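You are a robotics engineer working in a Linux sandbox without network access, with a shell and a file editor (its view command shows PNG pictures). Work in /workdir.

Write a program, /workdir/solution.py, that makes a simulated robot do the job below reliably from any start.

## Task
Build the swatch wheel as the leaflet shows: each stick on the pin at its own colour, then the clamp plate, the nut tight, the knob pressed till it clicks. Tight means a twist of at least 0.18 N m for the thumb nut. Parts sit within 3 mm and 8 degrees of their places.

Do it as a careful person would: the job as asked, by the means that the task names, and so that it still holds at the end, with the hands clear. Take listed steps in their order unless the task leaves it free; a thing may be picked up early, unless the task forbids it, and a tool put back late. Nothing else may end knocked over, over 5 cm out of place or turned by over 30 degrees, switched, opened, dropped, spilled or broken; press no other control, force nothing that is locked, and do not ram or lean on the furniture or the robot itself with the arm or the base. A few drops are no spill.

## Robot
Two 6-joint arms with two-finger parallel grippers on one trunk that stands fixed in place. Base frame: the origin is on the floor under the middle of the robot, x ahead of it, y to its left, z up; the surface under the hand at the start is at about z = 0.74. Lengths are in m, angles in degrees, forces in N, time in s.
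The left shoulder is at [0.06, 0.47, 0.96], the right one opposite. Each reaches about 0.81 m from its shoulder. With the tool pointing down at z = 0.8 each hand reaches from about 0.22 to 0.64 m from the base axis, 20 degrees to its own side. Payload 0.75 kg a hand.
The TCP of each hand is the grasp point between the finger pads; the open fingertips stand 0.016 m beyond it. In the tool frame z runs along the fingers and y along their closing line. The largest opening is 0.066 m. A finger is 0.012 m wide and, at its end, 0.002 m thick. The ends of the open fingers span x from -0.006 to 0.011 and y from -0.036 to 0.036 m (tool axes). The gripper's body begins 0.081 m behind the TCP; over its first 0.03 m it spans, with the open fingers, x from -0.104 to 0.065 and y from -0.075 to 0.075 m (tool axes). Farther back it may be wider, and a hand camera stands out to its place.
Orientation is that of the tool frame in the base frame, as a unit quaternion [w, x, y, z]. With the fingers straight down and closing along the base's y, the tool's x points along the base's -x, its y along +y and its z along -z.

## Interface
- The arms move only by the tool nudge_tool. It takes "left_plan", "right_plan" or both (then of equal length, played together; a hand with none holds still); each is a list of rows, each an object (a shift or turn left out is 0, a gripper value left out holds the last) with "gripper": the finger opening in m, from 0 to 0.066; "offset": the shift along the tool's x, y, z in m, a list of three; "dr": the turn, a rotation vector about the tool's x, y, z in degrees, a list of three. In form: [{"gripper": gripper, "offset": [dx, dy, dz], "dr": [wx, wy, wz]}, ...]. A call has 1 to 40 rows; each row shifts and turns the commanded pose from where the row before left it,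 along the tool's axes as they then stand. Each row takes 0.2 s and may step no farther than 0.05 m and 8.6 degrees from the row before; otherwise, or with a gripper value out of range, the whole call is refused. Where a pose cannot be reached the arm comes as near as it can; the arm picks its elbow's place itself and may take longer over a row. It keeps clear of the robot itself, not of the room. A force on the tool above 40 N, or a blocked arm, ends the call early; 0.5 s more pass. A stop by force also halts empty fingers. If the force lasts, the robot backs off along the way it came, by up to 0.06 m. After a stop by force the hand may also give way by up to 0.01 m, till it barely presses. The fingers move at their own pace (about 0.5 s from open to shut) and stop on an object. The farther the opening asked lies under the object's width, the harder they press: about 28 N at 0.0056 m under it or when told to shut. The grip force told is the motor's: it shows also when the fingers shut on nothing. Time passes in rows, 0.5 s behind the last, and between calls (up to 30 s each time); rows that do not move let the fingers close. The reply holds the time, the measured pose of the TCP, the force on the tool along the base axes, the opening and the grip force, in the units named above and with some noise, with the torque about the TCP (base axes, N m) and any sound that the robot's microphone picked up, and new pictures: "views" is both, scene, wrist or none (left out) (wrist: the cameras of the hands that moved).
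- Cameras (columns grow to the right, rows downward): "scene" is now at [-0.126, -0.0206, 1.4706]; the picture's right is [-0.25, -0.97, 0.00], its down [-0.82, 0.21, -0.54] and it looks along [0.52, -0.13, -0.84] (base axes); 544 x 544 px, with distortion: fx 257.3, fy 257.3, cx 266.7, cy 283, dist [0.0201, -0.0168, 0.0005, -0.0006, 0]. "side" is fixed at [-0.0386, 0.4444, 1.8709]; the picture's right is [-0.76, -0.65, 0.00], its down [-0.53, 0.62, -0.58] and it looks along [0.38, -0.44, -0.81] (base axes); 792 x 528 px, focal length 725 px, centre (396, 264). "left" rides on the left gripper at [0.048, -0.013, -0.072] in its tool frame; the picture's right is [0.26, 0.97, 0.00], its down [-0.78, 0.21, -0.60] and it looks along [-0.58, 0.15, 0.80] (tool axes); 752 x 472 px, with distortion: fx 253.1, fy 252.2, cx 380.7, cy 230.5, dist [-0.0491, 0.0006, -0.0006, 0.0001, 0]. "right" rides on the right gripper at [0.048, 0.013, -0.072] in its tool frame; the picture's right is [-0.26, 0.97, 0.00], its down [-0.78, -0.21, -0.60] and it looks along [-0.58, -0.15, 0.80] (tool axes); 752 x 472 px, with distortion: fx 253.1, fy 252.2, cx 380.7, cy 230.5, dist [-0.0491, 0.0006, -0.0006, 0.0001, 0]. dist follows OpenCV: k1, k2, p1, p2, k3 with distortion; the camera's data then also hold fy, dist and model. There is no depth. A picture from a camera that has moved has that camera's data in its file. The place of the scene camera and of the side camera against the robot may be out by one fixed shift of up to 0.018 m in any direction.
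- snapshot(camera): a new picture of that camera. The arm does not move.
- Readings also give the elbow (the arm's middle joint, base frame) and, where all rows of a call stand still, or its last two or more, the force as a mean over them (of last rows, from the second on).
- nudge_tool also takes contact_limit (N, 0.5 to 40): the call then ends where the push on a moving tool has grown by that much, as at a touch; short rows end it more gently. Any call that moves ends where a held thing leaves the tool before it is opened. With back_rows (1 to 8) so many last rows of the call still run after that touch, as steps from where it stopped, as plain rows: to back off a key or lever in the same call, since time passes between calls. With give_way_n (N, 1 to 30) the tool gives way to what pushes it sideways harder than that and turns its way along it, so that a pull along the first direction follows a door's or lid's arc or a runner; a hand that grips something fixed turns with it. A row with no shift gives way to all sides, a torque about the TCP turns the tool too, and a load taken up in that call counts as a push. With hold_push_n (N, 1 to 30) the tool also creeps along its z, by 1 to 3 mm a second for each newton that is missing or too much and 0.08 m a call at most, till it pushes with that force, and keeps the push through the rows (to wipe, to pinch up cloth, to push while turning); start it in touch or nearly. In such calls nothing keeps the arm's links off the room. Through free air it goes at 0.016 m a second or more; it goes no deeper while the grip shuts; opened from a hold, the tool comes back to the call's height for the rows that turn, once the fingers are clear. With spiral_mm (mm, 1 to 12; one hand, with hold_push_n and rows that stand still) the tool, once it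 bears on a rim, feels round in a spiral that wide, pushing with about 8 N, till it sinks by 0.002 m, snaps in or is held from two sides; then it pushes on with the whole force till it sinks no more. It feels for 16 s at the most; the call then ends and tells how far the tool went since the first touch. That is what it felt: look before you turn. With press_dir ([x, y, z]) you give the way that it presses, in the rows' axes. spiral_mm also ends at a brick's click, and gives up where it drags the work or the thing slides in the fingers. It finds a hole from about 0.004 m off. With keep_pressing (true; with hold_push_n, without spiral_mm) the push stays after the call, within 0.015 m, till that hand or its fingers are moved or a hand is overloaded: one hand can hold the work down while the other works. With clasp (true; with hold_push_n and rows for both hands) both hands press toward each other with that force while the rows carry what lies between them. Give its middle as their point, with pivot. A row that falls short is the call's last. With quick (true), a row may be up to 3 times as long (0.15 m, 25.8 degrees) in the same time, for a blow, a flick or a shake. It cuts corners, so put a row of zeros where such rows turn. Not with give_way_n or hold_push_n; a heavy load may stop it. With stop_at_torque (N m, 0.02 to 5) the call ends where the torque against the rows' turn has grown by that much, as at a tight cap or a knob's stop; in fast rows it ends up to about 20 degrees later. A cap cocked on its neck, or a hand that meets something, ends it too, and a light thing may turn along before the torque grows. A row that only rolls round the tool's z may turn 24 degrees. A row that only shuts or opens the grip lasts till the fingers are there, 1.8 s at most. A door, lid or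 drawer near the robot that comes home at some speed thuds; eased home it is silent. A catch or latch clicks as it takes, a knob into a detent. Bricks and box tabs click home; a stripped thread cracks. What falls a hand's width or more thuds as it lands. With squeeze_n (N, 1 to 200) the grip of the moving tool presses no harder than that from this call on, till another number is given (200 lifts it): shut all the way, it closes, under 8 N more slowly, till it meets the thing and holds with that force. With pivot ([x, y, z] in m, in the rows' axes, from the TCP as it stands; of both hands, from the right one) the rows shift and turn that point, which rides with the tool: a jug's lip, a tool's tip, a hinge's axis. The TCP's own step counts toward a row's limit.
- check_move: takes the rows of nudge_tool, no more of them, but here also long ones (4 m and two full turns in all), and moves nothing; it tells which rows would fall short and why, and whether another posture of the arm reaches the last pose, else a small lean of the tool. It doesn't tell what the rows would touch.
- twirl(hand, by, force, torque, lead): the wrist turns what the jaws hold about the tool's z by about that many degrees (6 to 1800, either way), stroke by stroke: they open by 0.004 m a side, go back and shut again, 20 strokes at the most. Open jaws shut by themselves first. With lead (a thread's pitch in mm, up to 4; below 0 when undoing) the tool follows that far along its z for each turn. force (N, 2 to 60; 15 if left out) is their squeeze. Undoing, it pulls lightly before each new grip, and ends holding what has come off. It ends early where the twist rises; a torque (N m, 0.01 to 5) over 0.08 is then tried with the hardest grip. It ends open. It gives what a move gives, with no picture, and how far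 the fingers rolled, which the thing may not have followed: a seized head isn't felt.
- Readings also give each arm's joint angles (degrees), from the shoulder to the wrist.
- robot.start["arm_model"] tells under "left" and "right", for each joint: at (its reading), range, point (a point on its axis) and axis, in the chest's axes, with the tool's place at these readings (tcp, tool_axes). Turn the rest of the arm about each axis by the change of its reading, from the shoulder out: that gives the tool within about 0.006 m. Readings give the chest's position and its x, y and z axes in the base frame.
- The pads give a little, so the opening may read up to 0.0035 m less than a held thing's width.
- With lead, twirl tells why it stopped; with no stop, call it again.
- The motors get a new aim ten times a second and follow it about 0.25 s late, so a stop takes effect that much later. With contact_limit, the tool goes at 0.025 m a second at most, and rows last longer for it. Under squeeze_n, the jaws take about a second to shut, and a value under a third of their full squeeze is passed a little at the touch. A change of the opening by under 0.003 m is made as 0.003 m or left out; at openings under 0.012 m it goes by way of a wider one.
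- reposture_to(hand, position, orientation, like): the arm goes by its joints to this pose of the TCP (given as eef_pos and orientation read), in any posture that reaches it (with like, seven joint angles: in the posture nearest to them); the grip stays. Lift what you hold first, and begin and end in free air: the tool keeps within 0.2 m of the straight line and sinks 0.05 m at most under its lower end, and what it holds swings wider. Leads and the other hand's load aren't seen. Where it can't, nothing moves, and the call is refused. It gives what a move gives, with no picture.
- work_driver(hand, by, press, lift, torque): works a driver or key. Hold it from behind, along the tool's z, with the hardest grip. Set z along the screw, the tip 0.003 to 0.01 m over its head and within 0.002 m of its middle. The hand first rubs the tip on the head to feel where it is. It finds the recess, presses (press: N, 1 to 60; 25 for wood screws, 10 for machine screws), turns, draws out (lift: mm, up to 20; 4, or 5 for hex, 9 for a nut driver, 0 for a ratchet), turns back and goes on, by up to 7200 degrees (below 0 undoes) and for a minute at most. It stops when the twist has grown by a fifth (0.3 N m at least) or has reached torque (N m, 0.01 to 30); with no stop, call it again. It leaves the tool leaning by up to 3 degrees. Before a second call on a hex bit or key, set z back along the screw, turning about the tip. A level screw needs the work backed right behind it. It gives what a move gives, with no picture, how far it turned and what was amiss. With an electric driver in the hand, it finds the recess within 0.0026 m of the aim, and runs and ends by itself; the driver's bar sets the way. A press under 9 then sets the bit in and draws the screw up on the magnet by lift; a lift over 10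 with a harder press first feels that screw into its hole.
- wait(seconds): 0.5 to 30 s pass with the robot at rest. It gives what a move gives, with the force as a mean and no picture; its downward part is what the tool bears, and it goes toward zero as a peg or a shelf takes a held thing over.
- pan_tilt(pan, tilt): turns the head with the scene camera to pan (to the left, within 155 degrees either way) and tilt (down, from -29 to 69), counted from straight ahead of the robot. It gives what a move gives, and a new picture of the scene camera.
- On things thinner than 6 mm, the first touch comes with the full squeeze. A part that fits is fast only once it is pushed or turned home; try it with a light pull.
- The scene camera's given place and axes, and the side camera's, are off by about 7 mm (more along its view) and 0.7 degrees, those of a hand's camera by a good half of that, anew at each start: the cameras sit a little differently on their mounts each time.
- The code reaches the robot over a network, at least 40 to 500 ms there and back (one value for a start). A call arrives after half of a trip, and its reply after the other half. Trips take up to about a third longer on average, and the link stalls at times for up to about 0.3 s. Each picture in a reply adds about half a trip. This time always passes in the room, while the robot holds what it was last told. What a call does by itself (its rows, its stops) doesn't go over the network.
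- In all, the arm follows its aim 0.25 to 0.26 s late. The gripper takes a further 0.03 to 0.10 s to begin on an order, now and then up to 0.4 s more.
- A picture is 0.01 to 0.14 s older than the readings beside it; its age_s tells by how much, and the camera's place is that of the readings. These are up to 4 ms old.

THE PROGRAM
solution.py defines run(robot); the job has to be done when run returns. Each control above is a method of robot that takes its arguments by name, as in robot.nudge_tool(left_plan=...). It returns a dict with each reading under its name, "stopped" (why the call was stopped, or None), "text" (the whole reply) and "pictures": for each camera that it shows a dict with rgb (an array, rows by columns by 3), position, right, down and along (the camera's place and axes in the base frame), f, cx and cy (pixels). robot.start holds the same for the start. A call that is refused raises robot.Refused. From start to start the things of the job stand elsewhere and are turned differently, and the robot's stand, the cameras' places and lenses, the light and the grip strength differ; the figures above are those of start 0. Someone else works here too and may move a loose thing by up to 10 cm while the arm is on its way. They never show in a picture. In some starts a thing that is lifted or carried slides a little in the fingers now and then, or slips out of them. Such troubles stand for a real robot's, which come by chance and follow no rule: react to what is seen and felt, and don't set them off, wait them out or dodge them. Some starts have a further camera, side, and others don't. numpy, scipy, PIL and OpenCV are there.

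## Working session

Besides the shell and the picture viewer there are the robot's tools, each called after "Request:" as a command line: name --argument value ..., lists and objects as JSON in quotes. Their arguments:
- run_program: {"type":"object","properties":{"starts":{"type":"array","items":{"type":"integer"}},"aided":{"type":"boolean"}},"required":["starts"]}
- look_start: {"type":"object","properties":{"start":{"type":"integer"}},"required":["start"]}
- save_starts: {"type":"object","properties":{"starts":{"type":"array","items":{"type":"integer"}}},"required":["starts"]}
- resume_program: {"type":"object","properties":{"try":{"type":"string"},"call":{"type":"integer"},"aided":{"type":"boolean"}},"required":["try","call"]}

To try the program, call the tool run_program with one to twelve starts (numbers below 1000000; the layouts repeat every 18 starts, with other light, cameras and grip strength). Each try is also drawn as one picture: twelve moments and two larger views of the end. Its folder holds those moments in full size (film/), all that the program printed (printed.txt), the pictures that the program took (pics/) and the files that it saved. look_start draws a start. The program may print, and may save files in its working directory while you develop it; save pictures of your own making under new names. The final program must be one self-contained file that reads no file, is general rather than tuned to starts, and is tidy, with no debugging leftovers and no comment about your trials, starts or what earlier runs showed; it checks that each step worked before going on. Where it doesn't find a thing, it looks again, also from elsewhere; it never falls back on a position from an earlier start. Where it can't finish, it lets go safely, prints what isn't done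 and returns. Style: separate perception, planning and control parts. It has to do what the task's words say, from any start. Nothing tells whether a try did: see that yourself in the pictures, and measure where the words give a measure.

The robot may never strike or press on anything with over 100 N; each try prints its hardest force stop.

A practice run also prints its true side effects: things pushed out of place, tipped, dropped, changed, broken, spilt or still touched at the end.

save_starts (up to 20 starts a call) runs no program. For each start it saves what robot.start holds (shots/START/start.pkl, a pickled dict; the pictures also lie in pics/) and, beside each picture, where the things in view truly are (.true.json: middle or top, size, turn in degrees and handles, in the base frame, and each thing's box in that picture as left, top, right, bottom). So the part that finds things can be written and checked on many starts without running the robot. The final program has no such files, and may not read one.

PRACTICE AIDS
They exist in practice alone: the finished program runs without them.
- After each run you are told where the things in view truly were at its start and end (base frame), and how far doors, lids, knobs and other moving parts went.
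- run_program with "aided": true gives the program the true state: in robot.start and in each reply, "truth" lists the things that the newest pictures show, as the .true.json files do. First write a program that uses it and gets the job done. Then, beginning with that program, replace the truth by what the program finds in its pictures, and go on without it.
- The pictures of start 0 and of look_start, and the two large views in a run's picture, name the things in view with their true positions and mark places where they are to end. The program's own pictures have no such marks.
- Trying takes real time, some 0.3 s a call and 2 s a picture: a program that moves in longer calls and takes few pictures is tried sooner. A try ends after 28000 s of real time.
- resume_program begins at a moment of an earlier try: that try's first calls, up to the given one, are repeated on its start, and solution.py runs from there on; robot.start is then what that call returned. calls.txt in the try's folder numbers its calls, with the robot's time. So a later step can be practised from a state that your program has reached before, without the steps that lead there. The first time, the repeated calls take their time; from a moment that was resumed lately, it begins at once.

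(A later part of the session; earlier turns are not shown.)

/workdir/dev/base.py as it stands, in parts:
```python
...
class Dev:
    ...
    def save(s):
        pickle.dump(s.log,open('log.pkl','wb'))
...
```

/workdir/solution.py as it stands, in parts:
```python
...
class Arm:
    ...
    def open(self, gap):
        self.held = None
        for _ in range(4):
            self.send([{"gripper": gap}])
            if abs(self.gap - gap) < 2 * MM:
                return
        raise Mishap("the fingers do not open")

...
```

Request:
run_program --starts '[300,301,302,303,304,305,306,307,308,309,310,311]' --aided false

```text
start 300: the program ran to its end; ended at 985 s after 639 calls; force stops 0; side effects: none; picture: runs/043_start300/film.png
truly, at the start (base frame, m): swatch wheel base middle [0.57, -0.039, 0.784], turned 162.0 degrees; swatch stick middle [0.506, -0.27, 0.759], turned -179.0 degrees; swatch stick middle [0.495, 0.293, 0.759], turned -177.0 degrees; swatch stick middle [0.504, -0.2, 0.759], turned -179.0 degrees; swatch stick middle [0.499, 0.223, 0.759], turned -177.0 degrees; swatch stick middle [0.507, -0.34, 0.759], turned -179.0 degrees; swatch stick middle [0.493, 0.328, 0.759], turned -177.0 degrees; swatch stick middle [0.505, -0.235, 0.759], turned -179.0 degrees; swatch stick middle [0.501, 0.188, 0.759], turned -177.0 degrees; swatch stick middle [0.506, -0.305, 0.759], turned -179.0 degrees; swatch stick middle [0.497, 0.258, 0.759], turned -177.0 degrees; clamp plate middle [0.613, 0.29, 0.756], turned 98.0 degrees; thumb nut middle [0.614, -0.207, 0.752], turned 21.0 degrees; gem knob middle [0.578, -0.276, 0.758], turned 7.0 degrees; left swatch board middle [0.546, 0.261, 0.748], turned -87.0 degrees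; right swatch board middle [0.555, -0.269, 0.748], turned -89.0 degrees
truly, at the end (base frame, m): swatch wheel base middle [0.298, -0.008, 0.784], turned 148.0 degrees; swatch stick middle [0.262, -0.067, 0.786], turned -122.0 degrees; swatch stick middle [0.233, -0.034, 0.786], turned -158.0 degrees; swatch stick middle [0.231, 0.009, 0.786], turned 166.0 degrees; swatch stick middle [0.254, 0.044, 0.786], turned 130.0 degrees; swatch stick middle [0.294, 0.061, 0.786], turned 94.0 degrees; swatch stick middle [0.335, 0.05, 0.786], turned 58.0 degrees; swatch stick middle [0.362, 0.017, 0.786], turned 22.0 degrees; swatch stick middle [0.365, -0.026, 0.786], turned -14.0 degrees; swatch stick middle [0.343, -0.062, 0.786], turned -50.0 degrees; swatch stick middle [0.303, -0.078, 0.786], turned -86.0 degrees; clamp plate middle [0.299, -0.008, 0.797], turned 44.0 degrees; thumb nut middle [0.298, -0.008, 0.812], turned 10.0 degrees; gem knob middle [0.298, -0.008, 0.833], turned 46.0 degrees; right swatch board middle [0.555, -0.269, 0.748], turned -89.0 degrees; left swatch board middle [0.546, 0.261, 0.748], turned -87.0 degrees
The swatch wheel is built.

start 301: the program ran to its end; ended at 1002 s after 581 calls; force stops 0; side effects: none; picture: runs/043_start301/film.png
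truly, at the start (base frame, m): swatch wheel base middle [0.577, -0.063, 0.784], turned -27.0 degrees; swatch stick middle [0.495, -0.31, 0.759], turned -180.0 degrees; swatch stick middle [0.496, 0.245, 0.759], turned -180.0 degrees; swatch stick middle [0.495, -0.24, 0.759], turned -180.0 degrees; swatch stick middle [0.496, 0.175, 0.759], turned -180.0 degrees; swatch stick middle [0.495, -0.38, 0.759], turned -180.0 degrees; swatch stick middle [0.496, 0.28, 0.759], turned -180.0 degrees; swatch stick middle [0.495, -0.275, 0.759], turned -180.0 degrees; swatch stick middle [0.496, 0.14, 0.759], turned -180.0 degrees; swatch stick middle [0.495, -0.345, 0.759], turned -180.0 degrees; swatch stick middle [0.496, 0.21, 0.759], turned -180.0 degrees; clamp plate middle [0.616, 0.164, 0.756], turned -31.0 degrees; thumb nut middle [0.588, -0.294, 0.752], turned -175.0 degrees; gem knob middle [0.57, -0.38, 0.758], turned 77.0 degrees; right swatch board middle [0.545, -0.31, 0.748], turned -90.0 degrees; left swatch board middle [0.545, 0.21, 0.748], turned -90.0 degrees
truly, at the end (base frame, m): swatch wheel base middle [0.302, -0.014, 0.784], turned -56.0 degrees; swatch stick middle [0.359, 0.026, 0.786], turned 34.0 degrees; swatch stick middle [0.371, -0.016, 0.786], turned -1.0 degrees; swatch stick middle [0.356, -0.056, 0.786], turned -38.0 degrees; swatch stick middle [0.32, -0.08, 0.786], turned -74.0 degrees; swatch stick middle [0.278, -0.079, 0.786], turned -110.0 degrees; swatch stick middle [0.244, -0.053, 0.786], turned -146.0 degrees; swatch stick middle [0.232, -0.011, 0.786], turned 178.0 degrees; swatch stick middle [0.246, 0.028, 0.786], turned 142.0 degrees; swatch stick middle [0.282, 0.052, 0.786], turned 106.0 degrees; swatch stick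 middle [0.324, 0.051, 0.786], turned 70.0 degrees; clamp plate middle [0.301, -0.014, 0.797], turned -72.0 degrees; thumb nut middle [0.302, -0.014, 0.812], turned -177.0 degrees; gem knob middle [0.302, -0.014, 0.833], turned 126.0 degrees; right swatch board middle [0.545, -0.31, 0.748], turned -90.0 degrees; left swatch board middle [0.545, 0.21, 0.748], turned -90.0 degrees
The swatch wheel is built.

start 302: the program ran to its end; ended at 791 s after 577 calls; force stops 0; side effects: none; picture: runs/043_start302/film.png
truly, at the start (base frame, m): swatch wheel base middle [0.582, 0.059, 0.784], turned -25.0 degrees; swatch stick middle [0.495, -0.16, 0.759], turned 180.0 degrees; swatch stick middle [0.509, 0.403, 0.759], turned -173.0 degrees; swatch stick middle [0.495, -0.09, 0.759], turned 180.0 degrees; swatch stick middle [0.518, 0.333, 0.759], turned -173.0 degrees; swatch stick middle [0.495, -0.23, 0.759], turned 180.0 degrees; swatch stick middle [0.505, 0.438, 0.759], turned -173.0 degrees; swatch stick middle [0.495, -0.125, 0.759], turned 180.0 degrees; swatch stick middle [0.522, 0.299, 0.759], turned -173.0 degrees; swatch stick middle [0.495, -0.195, 0.759], turned 180.0 degrees; swatch stick middle [0.513, 0.368, 0.759], turned -173.0 degrees; clamp plate middle [0.627, 0.385, 0.756], turned -27.0 degrees; thumb nut middle [0.573, -0.105, 0.752], turned -14.0 degrees; gem knob middle [0.627, -0.295, 0.752], turned 3.0 degrees; right swatch board middle [0.545, -0.16, 0.748], turned -90.0 degrees; left swatch board middle [0.563, 0.374, 0.748], turned -83.0 degrees
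truly, at the end (base frame, m): swatch wheel base middle [0.305, 0.0, 0.784], turned -32.0 degrees; swatch stick middle [0.341, 0.059, 0.786], turned 58.0 degrees; swatch stick middle [0.369, 0.027, 0.786], turned 23.0 degrees; swatch stick middle [0.372, -0.016, 0.786], turned -14.0 degrees; swatch stick middle [0.35, -0.052, 0.786], turned -49.0 degrees; swatch stick middle [0.31, -0.068, 0.786], turned -86.0 degrees; swatch stick middle [0.269, -0.058, 0.786], turned -121.0 degrees; swatch stick middle [0.24, -0.026, 0.786], turned -158.0 degrees; swatch stick middle [0.238, 0.017, 0.786], turned 167.0 degrees; swatch stick middle [0.26, 0.053, 0.786], turned 130.0 degrees; swatch stick middle [0.3, 0.07, 0.786], turned 95.0 degrees; clamp plate middle [0.304, 0.0, 0.797], turned -86.0 degrees; thumb nut middle [0.305, 0.0, 0.812], turned -31.0 degrees; gem knob middle [0.305, 0.0, 0.833], turned 50.0 degrees; left swatch board middle [0.563, 0.374, 0.748], turned -83.0 degrees; right swatch board middle [0.545, -0.16, 0.748], turned -90.0 degrees
The swatch wheel is built.

start 303: the program ran to its end; ended at 1107 s after 702 calls; force stops 0; side effects: none; picture: runs/043_start303/film.png
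truly, at the start (base frame, m): swatch wheel base middle [0.581, -0.009, 0.784], turned -24.0 degrees; swatch stick middle [0.499, -0.272, 0.759], turned 178.0 degrees; swatch stick middle [0.496, 0.295, 0.759], turned 180.0 degrees; swatch stick middle [0.501, -0.202, 0.759], turned 178.0 degrees; swatch stick middle [0.496, 0.225, 0.759], turned 180.0 degrees; swatch stick middle [0.497, -0.342, 0.759], turned 178.0 degrees; swatch stick middle [0.496, 0.33, 0.759], turned 180.0 degrees; swatch stick middle [0.5, -0.237, 0.759], turned 178.0 degrees; swatch stick middle [0.496, 0.19, 0.759], turned 180.0 degrees; swatch stick middle [0.498, -0.307, 0.759], turned 178.0 degrees; swatch stick middle [0.496, 0.26, 0.759], turned 180.0 degrees; clamp plate middle [0.621, 0.22, 0.756], turned 117.0 degrees; thumb nut middle [0.597, -0.24, 0.752], turned -110.0 degrees; gem knob middle [0.578, -0.444, 0.752], turned 170.0 degrees; right swatch board middle [0.548, -0.274, 0.748], turned -92.0 degrees
truly, at the end (base frame, m): swatch wheel base middle [0.306, -0.002, 0.784], turned -60.0 degrees; swatch stick middle [0.367, 0.033, 0.786], turned 29.0 degrees; swatch stick middle [0.375, -0.01, 0.786], turned -7.0 degrees; swatch stick middle [0.357, -0.048, 0.786], turned -43.0 degrees; swatch stick middle [0.32, -0.069, 0.786], turned -78.0 degrees; swatch stick middle [0.277, -0.064, 0.786], turned -115.0 degrees; swatch stick middle [0.245, -0.035, 0.786], turned -150.0 degrees; swatch stick middle [0.237, 0.007, 0.786], turned 174.0 degrees; swatch stick middle [0.255, 0.045, 0.786], turned 138.0 degrees; swatch stick middle [0.292, 0.066, 0.786], turned 102.0 degrees; swatch stick middle [0.335, 0.062, 0.786], turned 66.0 degrees; clamp plate middle [0.307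, -0.001, 0.797], turned 74.0 degrees; thumb nut middle [0.306, -0.002, 0.812], turned -109.0 degrees; gem knob middle [0.306, -0.002, 0.833], turned -134.0 degrees; right swatch board middle [0.55, -0.277, 0.748], turned -93.0 degrees; left swatch board middle [0.545, 0.26, 0.748], turned -90.0 degrees
Trying again: the brown stick is not on its pin
The swatch wheel is built.

start 304: the program ran to its end; ended at 959 s after 590 calls; force stops 0; side effects: none; picture: runs/043_start304/film.png
truly, at the start (base frame, m): swatch wheel base middle [0.565, 0.011, 0.784], turned 22.0 degrees; swatch stick middle [0.502, -0.264, 0.759], turned -173.0 degrees; swatch stick middle [0.496, 0.295, 0.759], turned 180.0 degrees; swatch stick middle [0.493, -0.194, 0.759], turned -173.0 degrees; swatch stick middle [0.496, 0.225, 0.759], turned 180.0 degrees; swatch stick middle [0.51, -0.333, 0.759], turned -173.0 degrees; swatch stick middle [0.496, 0.33, 0.759], turned 180.0 degrees; swatch stick middle [0.498, -0.229, 0.759], turned -173.0 degrees; swatch stick middle [0.496, 0.19, 0.759], turned 180.0 degrees; swatch stick middle [0.506, -0.298, 0.759], turned -173.0 degrees; swatch stick middle [0.496, 0.26, 0.759], turned 180.0 degrees; clamp plate middle [0.628, 0.283, 0.756], turned 107.0 degrees; thumb nut middle [0.601, -0.211, 0.752], turned -83.0 degrees; gem knob middle [0.614, -0.332, 0.758], turned -166.0 degrees; left swatch board middle [0.545, 0.26, 0.748], turned -90.0 degrees; right swatch board middle [0.551, -0.258, 0.748], turned -83.0 degrees
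truly, at the end (base frame, m): swatch wheel base middle [0.333, -0.003, 0.784], turned 37.0 degrees; swatch stick middle [0.291, 0.053, 0.786], turned 127.0 degrees; swatch stick middle [0.332, 0.066, 0.786], turned 92.0 degrees; swatch stick middle [0.373, 0.054, 0.786], turned 56.0 degrees; swatch stick middle [0.399, 0.02, 0.786], turned 20.0 degrees; swatch stick middle [0.399, -0.023, 0.786], turned -17.0 degrees; swatch stick middle [0.374, -0.058, 0.786], turned -53.0 degrees; swatch stick middle [0.334, -0.072, 0.786], turned -90.0 degrees; swatch stick middle [0.294, -0.06, 0.786], turned -125.0 degrees; swatch stick middle [0.267, -0.025, 0.786], turned -161.0 degrees; swatch stick middle [0.267, 0.017, 0.786], turned 163.0 degrees; clamp plate middle [0.334, -0.003, 0.797], turned 65.0 degrees; thumb nut middle [0.333, -0.003, 0.812], turned -97.0 degrees; gem knob middle [0.333, -0.003, 0.833], turned -120.0 degrees; left swatch board middle [0.545, 0.26, 0.748], turned -90.0 degrees; right swatch board middle [0.551, -0.258, 0.748], turned -83.0 degrees
The swatch wheel is built.

start 305: the program ran to its end; ended at 1107 s after 708 calls; force stops 0; side effects: none; picture: runs/043_start305/film.png
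truly, at the start (base frame, m): swatch wheel base middle [0.576, 0.032, 0.784], turned 153.0 degrees; swatch stick middle [0.496, -0.26, 0.759], turned -178.0 degrees; swatch stick middle [0.491, 0.322, 0.759], turned -172.0 degrees; swatch stick middle [0.493, -0.191, 0.759], turned -178.0 degrees; swatch stick middle [0.501, 0.253, 0.759], turned -172.0 degrees; swatch stick middle [0.498, -0.33, 0.759], turned -178.0 degrees; swatch stick middle [0.486, 0.357, 0.759], turned -172.0 degrees; swatch stick middle [0.494, -0.225, 0.759], turned -178.0 degrees; swatch stick middle [0.505, 0.218, 0.759], turned -172.0 degrees; swatch stick middle [0.497, -0.295, 0.759], turned -178.0 degrees; swatch stick middle [0.496, 0.287, 0.759], turned -172.0 degrees; clamp plate middle [0.616, 0.31, 0.756], turned 82.0 degrees; thumb nut middle [0.619, -0.231, 0.752], turned -10.0 degrees; gem knob middle [0.539, -0.438, 0.752], turned 14.0 degrees; left swatch board middle [0.545, 0.294, 0.748], turned -82.0 degrees
truly, at the end (base frame, m): swatch wheel base middle [0.302, -0.003, 0.784], turned 135.0 degrees; swatch stick middle [0.253, -0.051, 0.786], turned -135.0 degrees; swatch stick middle [0.233, -0.013, 0.786], turned -171.0 degrees; swatch stick middle [0.24, 0.029, 0.786], turned 153.0 degrees; swatch stick middle [0.271, 0.059, 0.786], turned 117.0 degrees; swatch stick middle [0.313, 0.066, 0.786], turned 81.0 degrees; swatch stick middle [0.351, 0.046, 0.786], turned 45.0 degrees; swatch stick middle [0.371, 0.008, 0.786], turned 9.0 degrees; swatch stick middle [0.364, -0.034, 0.786], turned -27.0 degrees; swatch stick middle [0.333, -0.064, 0.786], turned -64.0 degrees; swatch stick middle [0.291, -0.071, 0.786], turned -100.0 degrees; clamp plate middle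 [0.302, -0.003, 0.797], turned 27.0 degrees; thumb nut middle [0.302, -0.003, 0.812], turned 8.0 degrees; gem knob middle [0.302, -0.003, 0.833], turned 68.0 degrees; left swatch board middle [0.545, 0.294, 0.748], turned -82.0 degrees; right swatch board middle [0.545, -0.258, 0.748], turned -88.0 degrees
Trying again: the green stick is not on its pin
The swatch wheel is built.

start 306: the program ran to its end; ended at 1049 s after 721 calls; force stops 1, the hardest at 55 N; side effects: none; picture: runs/043_start306/film.png
truly, at the start (base frame, m): swatch wheel base middle [0.546, -0.11, 0.784], turned 180.0 degrees; swatch stick middle [0.495, -0.36, 0.759], turned 180.0 degrees; swatch stick middle [0.509, 0.19, 0.759], turned -180.0 degrees; swatch stick middle [0.495, -0.29, 0.759], turned 180.0 degrees; swatch stick middle [0.509, 0.12, 0.759], turned -180.0 degrees; swatch stick middle [0.495, -0.43, 0.759], turned 180.0 degrees; swatch stick middle [0.508, 0.225, 0.759], turned -180.0 degrees; swatch stick middle [0.495, -0.325, 0.759], turned 180.0 degrees; swatch stick middle [0.509, 0.085, 0.759], turned -180.0 degrees; swatch stick middle [0.495, -0.395, 0.759], turned 180.0 degrees; swatch stick middle [0.509, 0.155, 0.759], turned -180.0 degrees; clamp plate middle [0.628, 0.13, 0.756], turned -112.0 degrees; thumb nut middle [0.62, -0.334, 0.752], turned 38.0 degrees; gem knob middle [0.616, -0.515, 0.752], turned -162.0 degrees; left swatch board middle [0.558, 0.155, 0.748], turned -90.0 degrees; right swatch board middle [0.545, -0.36, 0.748], turned -90.0 degrees
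truly, at the end (base frame, m): swatch wheel base middle [0.306, -0.013, 0.784], turned 170.0 degrees; swatch stick middle [0.294, -0.081, 0.786], turned -101.0 degrees; swatch stick middle [0.256, -0.061, 0.786], turned -136.0 degrees; swatch stick middle [0.237, -0.022, 0.786], turned -172.0 degrees; swatch stick middle [0.244, 0.02, 0.786], turned 152.0 degrees; swatch stick middle [0.275, 0.05, 0.786], turned 116.0 degrees; swatch stick middle [0.318, 0.056, 0.786], turned 80.0 degrees; swatch stick middle [0.355, 0.035, 0.786], turned 44.0 degrees; swatch stick middle [0.374, -0.003, 0.786], turned 8.0 degrees; swatch stick middle [0.367, -0.045, 0.786], turned -28.0 degrees; swatch stick middle [0.336, -0.075, 0.786], turned -64.0 degrees; clamp plate middle [0.306, -0.012, 0.797], turned -146.0 degrees; thumb nut middle [0.306, -0.013, 0.812], turned 31.0 degrees; gem knob middle [0.306, -0.013, 0.833], turned -106.0 degrees; right swatch board middle [0.545, -0.36, 0.748], turned -90.0 degrees; left swatch board middle [0.558, 0.155, 0.748], turned -90.0 degrees
The swatch wheel is built.

start 307: the program ran to its end; ended at 1184 s after 689 calls; force stops 1, the hardest at 54 N; side effects: none; picture: runs/043_start307/film.png
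truly, at the start (base frame, m): swatch wheel base middle [0.586, 0.042, 0.784], turned 93.0 degrees; swatch stick middle [0.501, -0.263, 0.759], turned -176.0 degrees; swatch stick middle [0.497, 0.298, 0.759], turned -176.0 degrees; swatch stick middle [0.497, -0.194, 0.759], turned -176.0 degrees; swatch stick middle [0.502, 0.229, 0.759], turned -176.0 degrees; swatch stick middle [0.505, -0.333, 0.759], turned -176.0 degrees; swatch stick middle [0.495, 0.333, 0.759], turned -176.0 degrees; swatch stick middle [0.499, -0.229, 0.759], turned -176.0 degrees; swatch stick middle [0.505, 0.194, 0.759], turned -176.0 degrees; swatch stick middle [0.503, -0.298, 0.759], turned -176.0 degrees; swatch stick middle [0.5, 0.263, 0.759], turned -176.0 degrees; clamp plate middle [0.627, 0.237, 0.756], turned -85.0 degrees; thumb nut middle [0.624, -0.181, 0.752], turned 0.0 degrees; gem knob middle [0.59, -0.322, 0.758], turned 81.0 degrees; right swatch board middle [0.55, -0.26, 0.748], turned -86.0 degrees; left swatch board middle [0.549, 0.267, 0.748], turned -86.0 degrees
truly, at the end (base frame, m): swatch wheel base middle [0.308, -0.003, 0.784], turned 80.0 degrees; swatch stick middle [0.239, 0.009, 0.786], turned 171.0 degrees; swatch stick middle [0.259, 0.047, 0.786], turned 134.0 degrees; swatch stick middle [0.298, 0.066, 0.786], turned 99.0 degrees; swatch stick middle [0.34, 0.059, 0.786], turned 61.0 degrees; swatch stick middle [0.37, 0.028, 0.786], turned 26.0 degrees; swatch stick middle [0.376, -0.015, 0.786], turned -10.0 degrees; swatch stick middle [0.356, -0.052, 0.786], turned -46.0 degrees; swatch stick middle [0.317, -0.071, 0.786], turned -82.0 degrees; swatch stick middle [0.275, -0.064, 0.786], turned -118.0 degrees; swatch stick middle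 [0.246, -0.033, 0.786], turned -154.0 degrees; clamp plate middle [0.308, -0.002, 0.797], turned -142.0 degrees; thumb nut middle [0.308, -0.003, 0.812], turned -7.0 degrees; gem knob middle [0.308, -0.003, 0.833], turned 129.0 degrees; right swatch board middle [0.551, -0.265, 0.748], turned -88.0 degrees; left swatch board middle [0.549, 0.267, 0.748], turned -86.0 degrees
The swatch wheel is built.

start 308: the program ran to its end; ended at 789 s after 568 calls; force stops 0; side effects: none; picture: runs/043_start308/film.png
truly, at the start (base frame, m): swatch wheel base middle [0.567, 0.048, 0.784], turned -90.0 degrees; swatch stick middle [0.521, -0.208, 0.759], turned 176.0 degrees; swatch stick middle [0.513, 0.371, 0.759], turned -168.0 degrees; swatch stick middle [0.526, -0.138, 0.759], turned 176.0 degrees; swatch stick middle [0.527, 0.303, 0.759], turned -168.0 degrees; swatch stick middle [0.517, -0.278, 0.759], turned 176.0 degrees; swatch stick middle [0.506, 0.405, 0.759], turned -168.0 degrees; swatch stick middle [0.523, -0.173, 0.759], turned 176.0 degrees; swatch stick middle [0.535, 0.268, 0.759], turned -168.0 degrees; swatch stick middle [0.519, -0.243, 0.759], turned 176.0 degrees; swatch stick middle [0.52, 0.337, 0.759], turned -168.0 degrees; clamp plate middle [0.619, 0.384, 0.756], turned 109.0 degrees; thumb nut middle [0.622, -0.131, 0.752], turned -138.0 degrees; gem knob middle [0.598, -0.282, 0.758], turned -59.0 degrees; right swatch board middle [0.571, -0.211, 0.748], turned -94.0 degrees; left swatch board middle [0.569, 0.347, 0.748], turned -78.0 degrees
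truly, at the end (base frame, m): swatch wheel base middle [0.3, -0.004, 0.784], turned -92.0 degrees; swatch stick middle [0.369, -0.007, 0.786], turned -3.0 degrees; swatch stick middle [0.355, -0.048, 0.786], turned -38.0 degrees; swatch stick middle [0.319, -0.071, 0.786], turned -75.0 degrees; swatch stick middle [0.276, -0.069, 0.786], turned -110.0 degrees; swatch stick middle [0.242, -0.043, 0.786], turned -146.0 degrees; swatch stick middle [0.231, -0.002, 0.786], turned 178.0 degrees; swatch stick middle [0.246, 0.039, 0.786], turned 142.0 degrees; swatch stick middle [0.281, 0.062, 0.786], turned 106.0 degrees; swatch stick middle [0.324, 0.061, 0.786], turned 70.0 degrees; swatch stick middle [0.357, 0.034, 0.786], turned 35.0 degrees; clamp plate middle [0.3, -0.004, 0.797], turned 51.0 degrees; thumb nut middle [0.3, -0.004, 0.812], turned -140.0 degrees; gem knob middle [0.3, -0.004, 0.833], turned -19.0 degrees; left swatch board middle [0.569, 0.347, 0.748], turned -78.0 degrees; right swatch board middle [0.571, -0.211, 0.748], turned -94.0 degrees
The swatch wheel is built.

start 309: the program ran to its end; ended at 1163 s after 662 calls; force stops 0; side effects: none; picture: runs/043_start309/film.png
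truly, at the start (base frame, m): swatch wheel base middle [0.575, -0.033, 0.784], turned -161.0 degrees; swatch stick middle [0.495, -0.26, 0.759], turned -180.0 degrees; swatch stick middle [0.496, 0.295, 0.759], turned -180.0 degrees; swatch stick middle [0.495, -0.19, 0.759], turned -180.0 degrees; swatch stick middle [0.496, 0.225, 0.759], turned -180.0 degrees; swatch stick middle [0.495, -0.33, 0.759], turned -180.0 degrees; swatch stick middle [0.496, 0.33, 0.759], turned -180.0 degrees; swatch stick middle [0.495, -0.225, 0.759], turned -180.0 degrees; swatch stick middle [0.496, 0.19, 0.759], turned -180.0 degrees; swatch stick middle [0.495, -0.295, 0.759], turned -180.0 degrees; swatch stick middle [0.496, 0.26, 0.759], turned -180.0 degrees; clamp plate middle [0.627, 0.213, 0.756], turned 150.0 degrees; thumb nut middle [0.625, -0.202, 0.752], turned 57.0 degrees; gem knob middle [0.534, -0.435, 0.752], turned -95.0 degrees; left swatch board middle [0.545, 0.26, 0.748], turned -90.0 degrees; right swatch board middle [0.545, -0.26, 0.748], turned -90.0 degrees
truly, at the end (base frame, m): swatch wheel base middle [0.301, 0.003, 0.784], turned -151.0 degrees; swatch stick middle [0.335, -0.057, 0.786], turned -61.0 degrees; swatch stick middle [0.292, -0.065, 0.786], turned -97.0 degrees; swatch stick middle [0.254, -0.047, 0.786], turned -133.0 degrees; swatch stick middle [0.233, -0.01, 0.786], turned -169.0 degrees; swatch stick middle [0.238, 0.033, 0.786], turned 156.0 degrees; swatch stick middle [0.267, 0.064, 0.786], turned 119.0 degrees; swatch stick middle [0.309, 0.073, 0.786], turned 83.0 degrees; swatch stick middle [0.348, 0.054, 0.786], turned 47.0 degrees; swatch stick middle [0.369, 0.017, 0.786], turned 11.0 degrees; swatch stick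 middle [0.364, -0.025, 0.786], turned -25.0 degrees; clamp plate middle [0.301, 0.004, 0.797], turned 107.0 degrees; thumb nut middle [0.301, 0.003, 0.812], turned 43.0 degrees; gem knob middle [0.301, 0.003, 0.833], turned -37.0 degrees; left swatch board middle [0.545, 0.26, 0.748], turned -90.0 degrees; right swatch board middle [0.545, -0.26, 0.748], turned -90.0 degrees
The swatch wheel is built.

start 310: the program ran to its end; ended at 1313 s after 715 calls; force stops 0; side effects: none; picture: runs/043_start310/film.png
truly, at the start (base frame, m): swatch wheel base middle [0.57, -0.015, 0.784], turned -88.0 degrees; swatch stick middle [0.508, -0.256, 0.759], turned -179.0 degrees; swatch stick middle [0.496, 0.295, 0.759], turned 180.0 degrees; swatch stick middle [0.507, -0.186, 0.759], turned -179.0 degrees; swatch stick middle [0.496, 0.225, 0.759], turned 180.0 degrees; swatch stick middle [0.509, -0.326, 0.759], turned -179.0 degrees; swatch stick middle [0.496, 0.33, 0.759], turned 180.0 degrees; swatch stick middle [0.507, -0.221, 0.759], turned -179.0 degrees; swatch stick middle [0.496, 0.19, 0.759], turned 180.0 degrees; swatch stick middle [0.508, -0.291, 0.759], turned -179.0 degrees; swatch stick middle [0.496, 0.26, 0.759], turned 180.0 degrees; clamp plate middle [0.627, 0.232, 0.756], turned 88.0 degrees; thumb nut middle [0.62, -0.188, 0.752], turned -152.0 degrees; gem knob middle [0.576, -0.41, 0.752], turned -26.0 degrees; right swatch board middle [0.557, -0.256, 0.748], turned -89.0 degrees; left swatch board middle [0.545, 0.26, 0.748], turned -90.0 degrees
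truly, at the end (base frame, m): swatch wheel base middle [0.3, -0.001, 0.784], turned -113.0 degrees; swatch stick middle [0.364, -0.027, 0.786], turned -22.0 degrees; swatch stick middle [0.337, -0.06, 0.786], turned -58.0 degrees; swatch stick middle [0.295, -0.07, 0.786], turned -95.0 degrees; swatch stick middle [0.255, -0.054, 0.786], turned -130.0 degrees; swatch stick middle [0.233, -0.017, 0.786], turned -166.0 degrees; swatch stick middle [0.236, 0.025, 0.786], turned 158.0 degrees; swatch stick middle [0.264, 0.058, 0.786], turned 122.0 degrees; swatch stick middle [0.306, 0.069, 0.786], turned 86.0 degrees; swatch stick middle [0.345, 0.052, 0.786], turned 49.0 degrees; swatch stick middle [0.368, 0.015, 0.786], turned 14.0 degrees; clamp plate middle [0.3, -0.001, 0.797], turned 33.0 degrees; thumb nut middle [0.3, -0.001, 0.812], turned -174.0 degrees; gem knob middle [0.3, -0.001, 0.833], turned 32.0 degrees; left swatch board middle [0.545, 0.26, 0.748], turned -90.0 degrees; right swatch board middle [0.557, -0.256, 0.748], turned -89.0 degrees
The swatch wheel is built.

start 311: the program ran to its end; ended at 849 s after 613 calls; force stops 0; side effects: none; picture: runs/043_start311/film.png
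truly, at the start (base frame, m): swatch wheel base middle [0.574, 0.028, 0.784], turned 126.0 degrees; swatch stick middle [0.495, -0.26, 0.759], turned 180.0 degrees; swatch stick middle [0.499, 0.297, 0.759], turned -177.0 degrees; swatch stick middle [0.495, -0.19, 0.759], turned 180.0 degrees; swatch stick middle [0.503, 0.227, 0.759], turned -177.0 degrees; swatch stick middle [0.495, -0.33, 0.759], turned 180.0 degrees; swatch stick middle [0.497, 0.332, 0.759], turned -177.0 degrees; swatch stick middle [0.495, -0.225, 0.759], turned 180.0 degrees; swatch stick middle [0.505, 0.192, 0.759], turned -177.0 degrees; swatch stick middle [0.495, -0.295, 0.759], turned 180.0 degrees; swatch stick middle [0.501, 0.262, 0.759], turned -177.0 degrees; clamp plate middle [0.605, 0.268, 0.756], turned -87.0 degrees; thumb nut middle [0.6, -0.22, 0.752], turned -90.0 degrees; gem knob middle [0.553, -0.406, 0.752], turned 64.0 degrees; right swatch board middle [0.545, -0.26, 0.748], turned -90.0 degrees; left swatch board middle [0.55, 0.265, 0.748], turned -87.0 degrees
truly, at the end (base frame, m): swatch wheel base middle [0.319, 0.016, 0.784], turned 116.0 degrees; swatch stick middle [0.256, -0.013, 0.786], turned -154.0 degrees; swatch stick middle [0.25, 0.029, 0.786], turned 170.0 degrees; swatch stick middle [0.271, 0.067, 0.786], turned 133.0 degrees; swatch stick middle [0.309, 0.085, 0.786], turned 98.0 degrees; swatch stick middle [0.352, 0.077, 0.786], turned 61.0 degrees; swatch stick middle [0.381, 0.046, 0.786], turned 26.0 degrees; swatch stick middle [0.387, 0.004, 0.786], turned -11.0 degrees; swatch stick middle [0.366, -0.034, 0.786], turned -46.0 degrees; swatch stick middle [0.327, -0.052, 0.786], turned -84.0 degrees; swatch stick middle [0.285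, -0.044, 0.786], turned -119.0 degrees; clamp plate middle [0.319, 0.017, 0.797], turned -135.0 degrees; thumb nut middle [0.319, 0.016, 0.812], turned -95.0 degrees; gem knob middle [0.319, 0.016, 0.833], turned 120.0 degrees; right swatch board middle [0.545, -0.26, 0.748], turned -90.0 degrees; left swatch board middle [0.55, 0.265, 0.748], turned -87.0 degrees
The swatch wheel is built.
```

View /workdir/runs/043_start303/film.png

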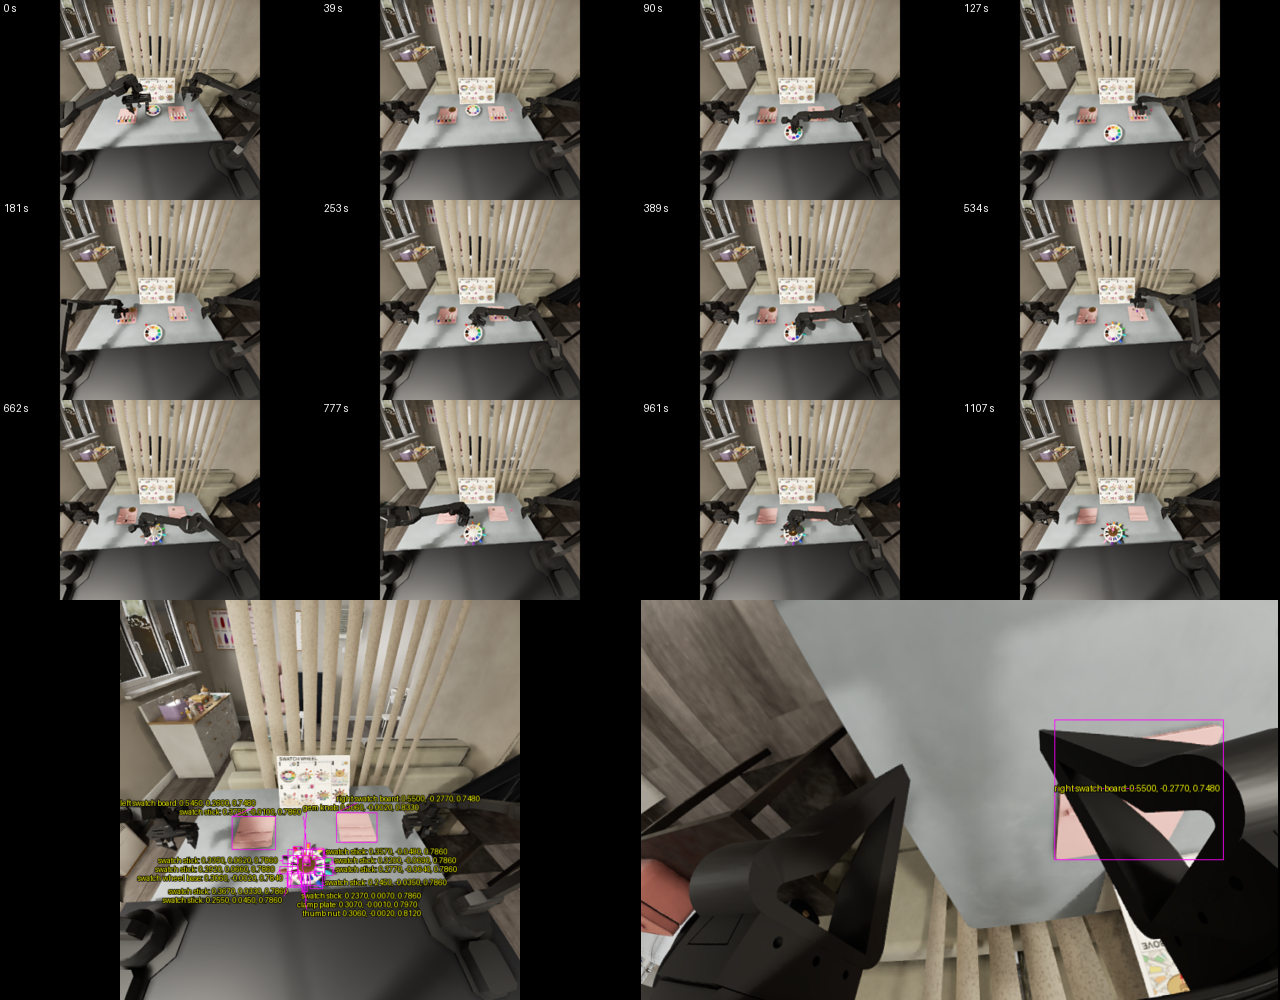

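```bash
cd /workdir; ls runs/043_start300 runs/043_start300/film; tail -25 runs/043_start300/calls.txt | cut -c1-260; for d in runs/043_*; do echo $d $(grep -o -i -E "heard[^;]*" $d/calls.txt | sort | uniq -c | tr '\n' ' ') "left:" $(grep -c "left the tool" $d/calls.txt); done
```

```text
runs/043_start300:
calls.txt
film
film.png
pics
printed.txt
solution.py

runs/043_start300/film:
00_0s.png
01_40s.png
02_82s.png
03_117s.png
04_168s.png
05_233s.png
06_322s.png
07_446s.png
08_617s.png
09_726s.png
10_852s.png
11_985s.png
615 955.1 s nudge_tool
616 956.2 s nudge_tool
617 957.3 s nudge_tool
618 958.4 s nudge_tool
619 959.6 s nudge_tool
620 959.8 s snapshot
621 961.6 s nudge_tool
622 962.7 s nudge_tool
623 963.9 s nudge_tool
624 965.6 s nudge_tool
625 966.9 s nudge_tool
626 967.1 s snapshot
627 969.2 s nudge_tool
628 969.5 s snapshot
629 970.9 s nudge_tool
630 973.2 s nudge_tool
631 974.3 s nudge_tool
632 975.5 s nudge_tool
633 976.6 s nudge_tool
634 977.6 s nudge_tool
635 978.8 s nudge_tool
636 980.3 s nudge_tool
637 981.6 s nudge_tool
638 982.6 s nudge_tool
639 984.7 s reposture_to
runs/043_start300 left: 0
runs/043_start301 left: 0
runs/043_start302 left: 0
runs/043_start303 left: 0
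runs/043_start304 left: 0
runs/043_start305 left: 0
runs/043_start306 left: 0
runs/043_start307 left: 0
runs/043_start308 left: 0
runs/043_start309 left: 0
runs/043_start310 left: 0
runs/043_start311 left: 0
```

```bash
cd /workdir && python3 - <<'EOF'
import glob
from PIL import Image, ImageDraw
runs=sorted(glob.glob("runs/043_start*"))
W,H=470,295
m=Image.new("RGB",(3*W,4*H))
for i,r in enumerate(runs):
    p=sorted(glob.glob(r+"/pics/*.png"))[-1]
    im=Image.open(p).convert("RGB").resize((W,H))
    ImageDraw.Draw(im).text((4,4),r[-3:],fill=(255,255,0))
    m.paste(im,((i%3)*W,(i//3)*H))
m.save("v/final_043_last.png")
EOF
cmp solution.py runs/043_start311/solution.py && echo same; cat runs/043_*/printed.txt | sort | uniq -c | cut -c1-120 | sort -rn | head -5; for s in 306 307; do grep -n -i -v -E "^[0-9]+ [0-9.]+ s [a-z_]+$" runs/043_start$s/calls.txt | cut -c1-200 | tail -4; done
```

```text
same
     12 The swatch wheel is built.
      1 Trying again: the green stick is not on its pin
      1 Trying again: the brown stick is not on its pin
```

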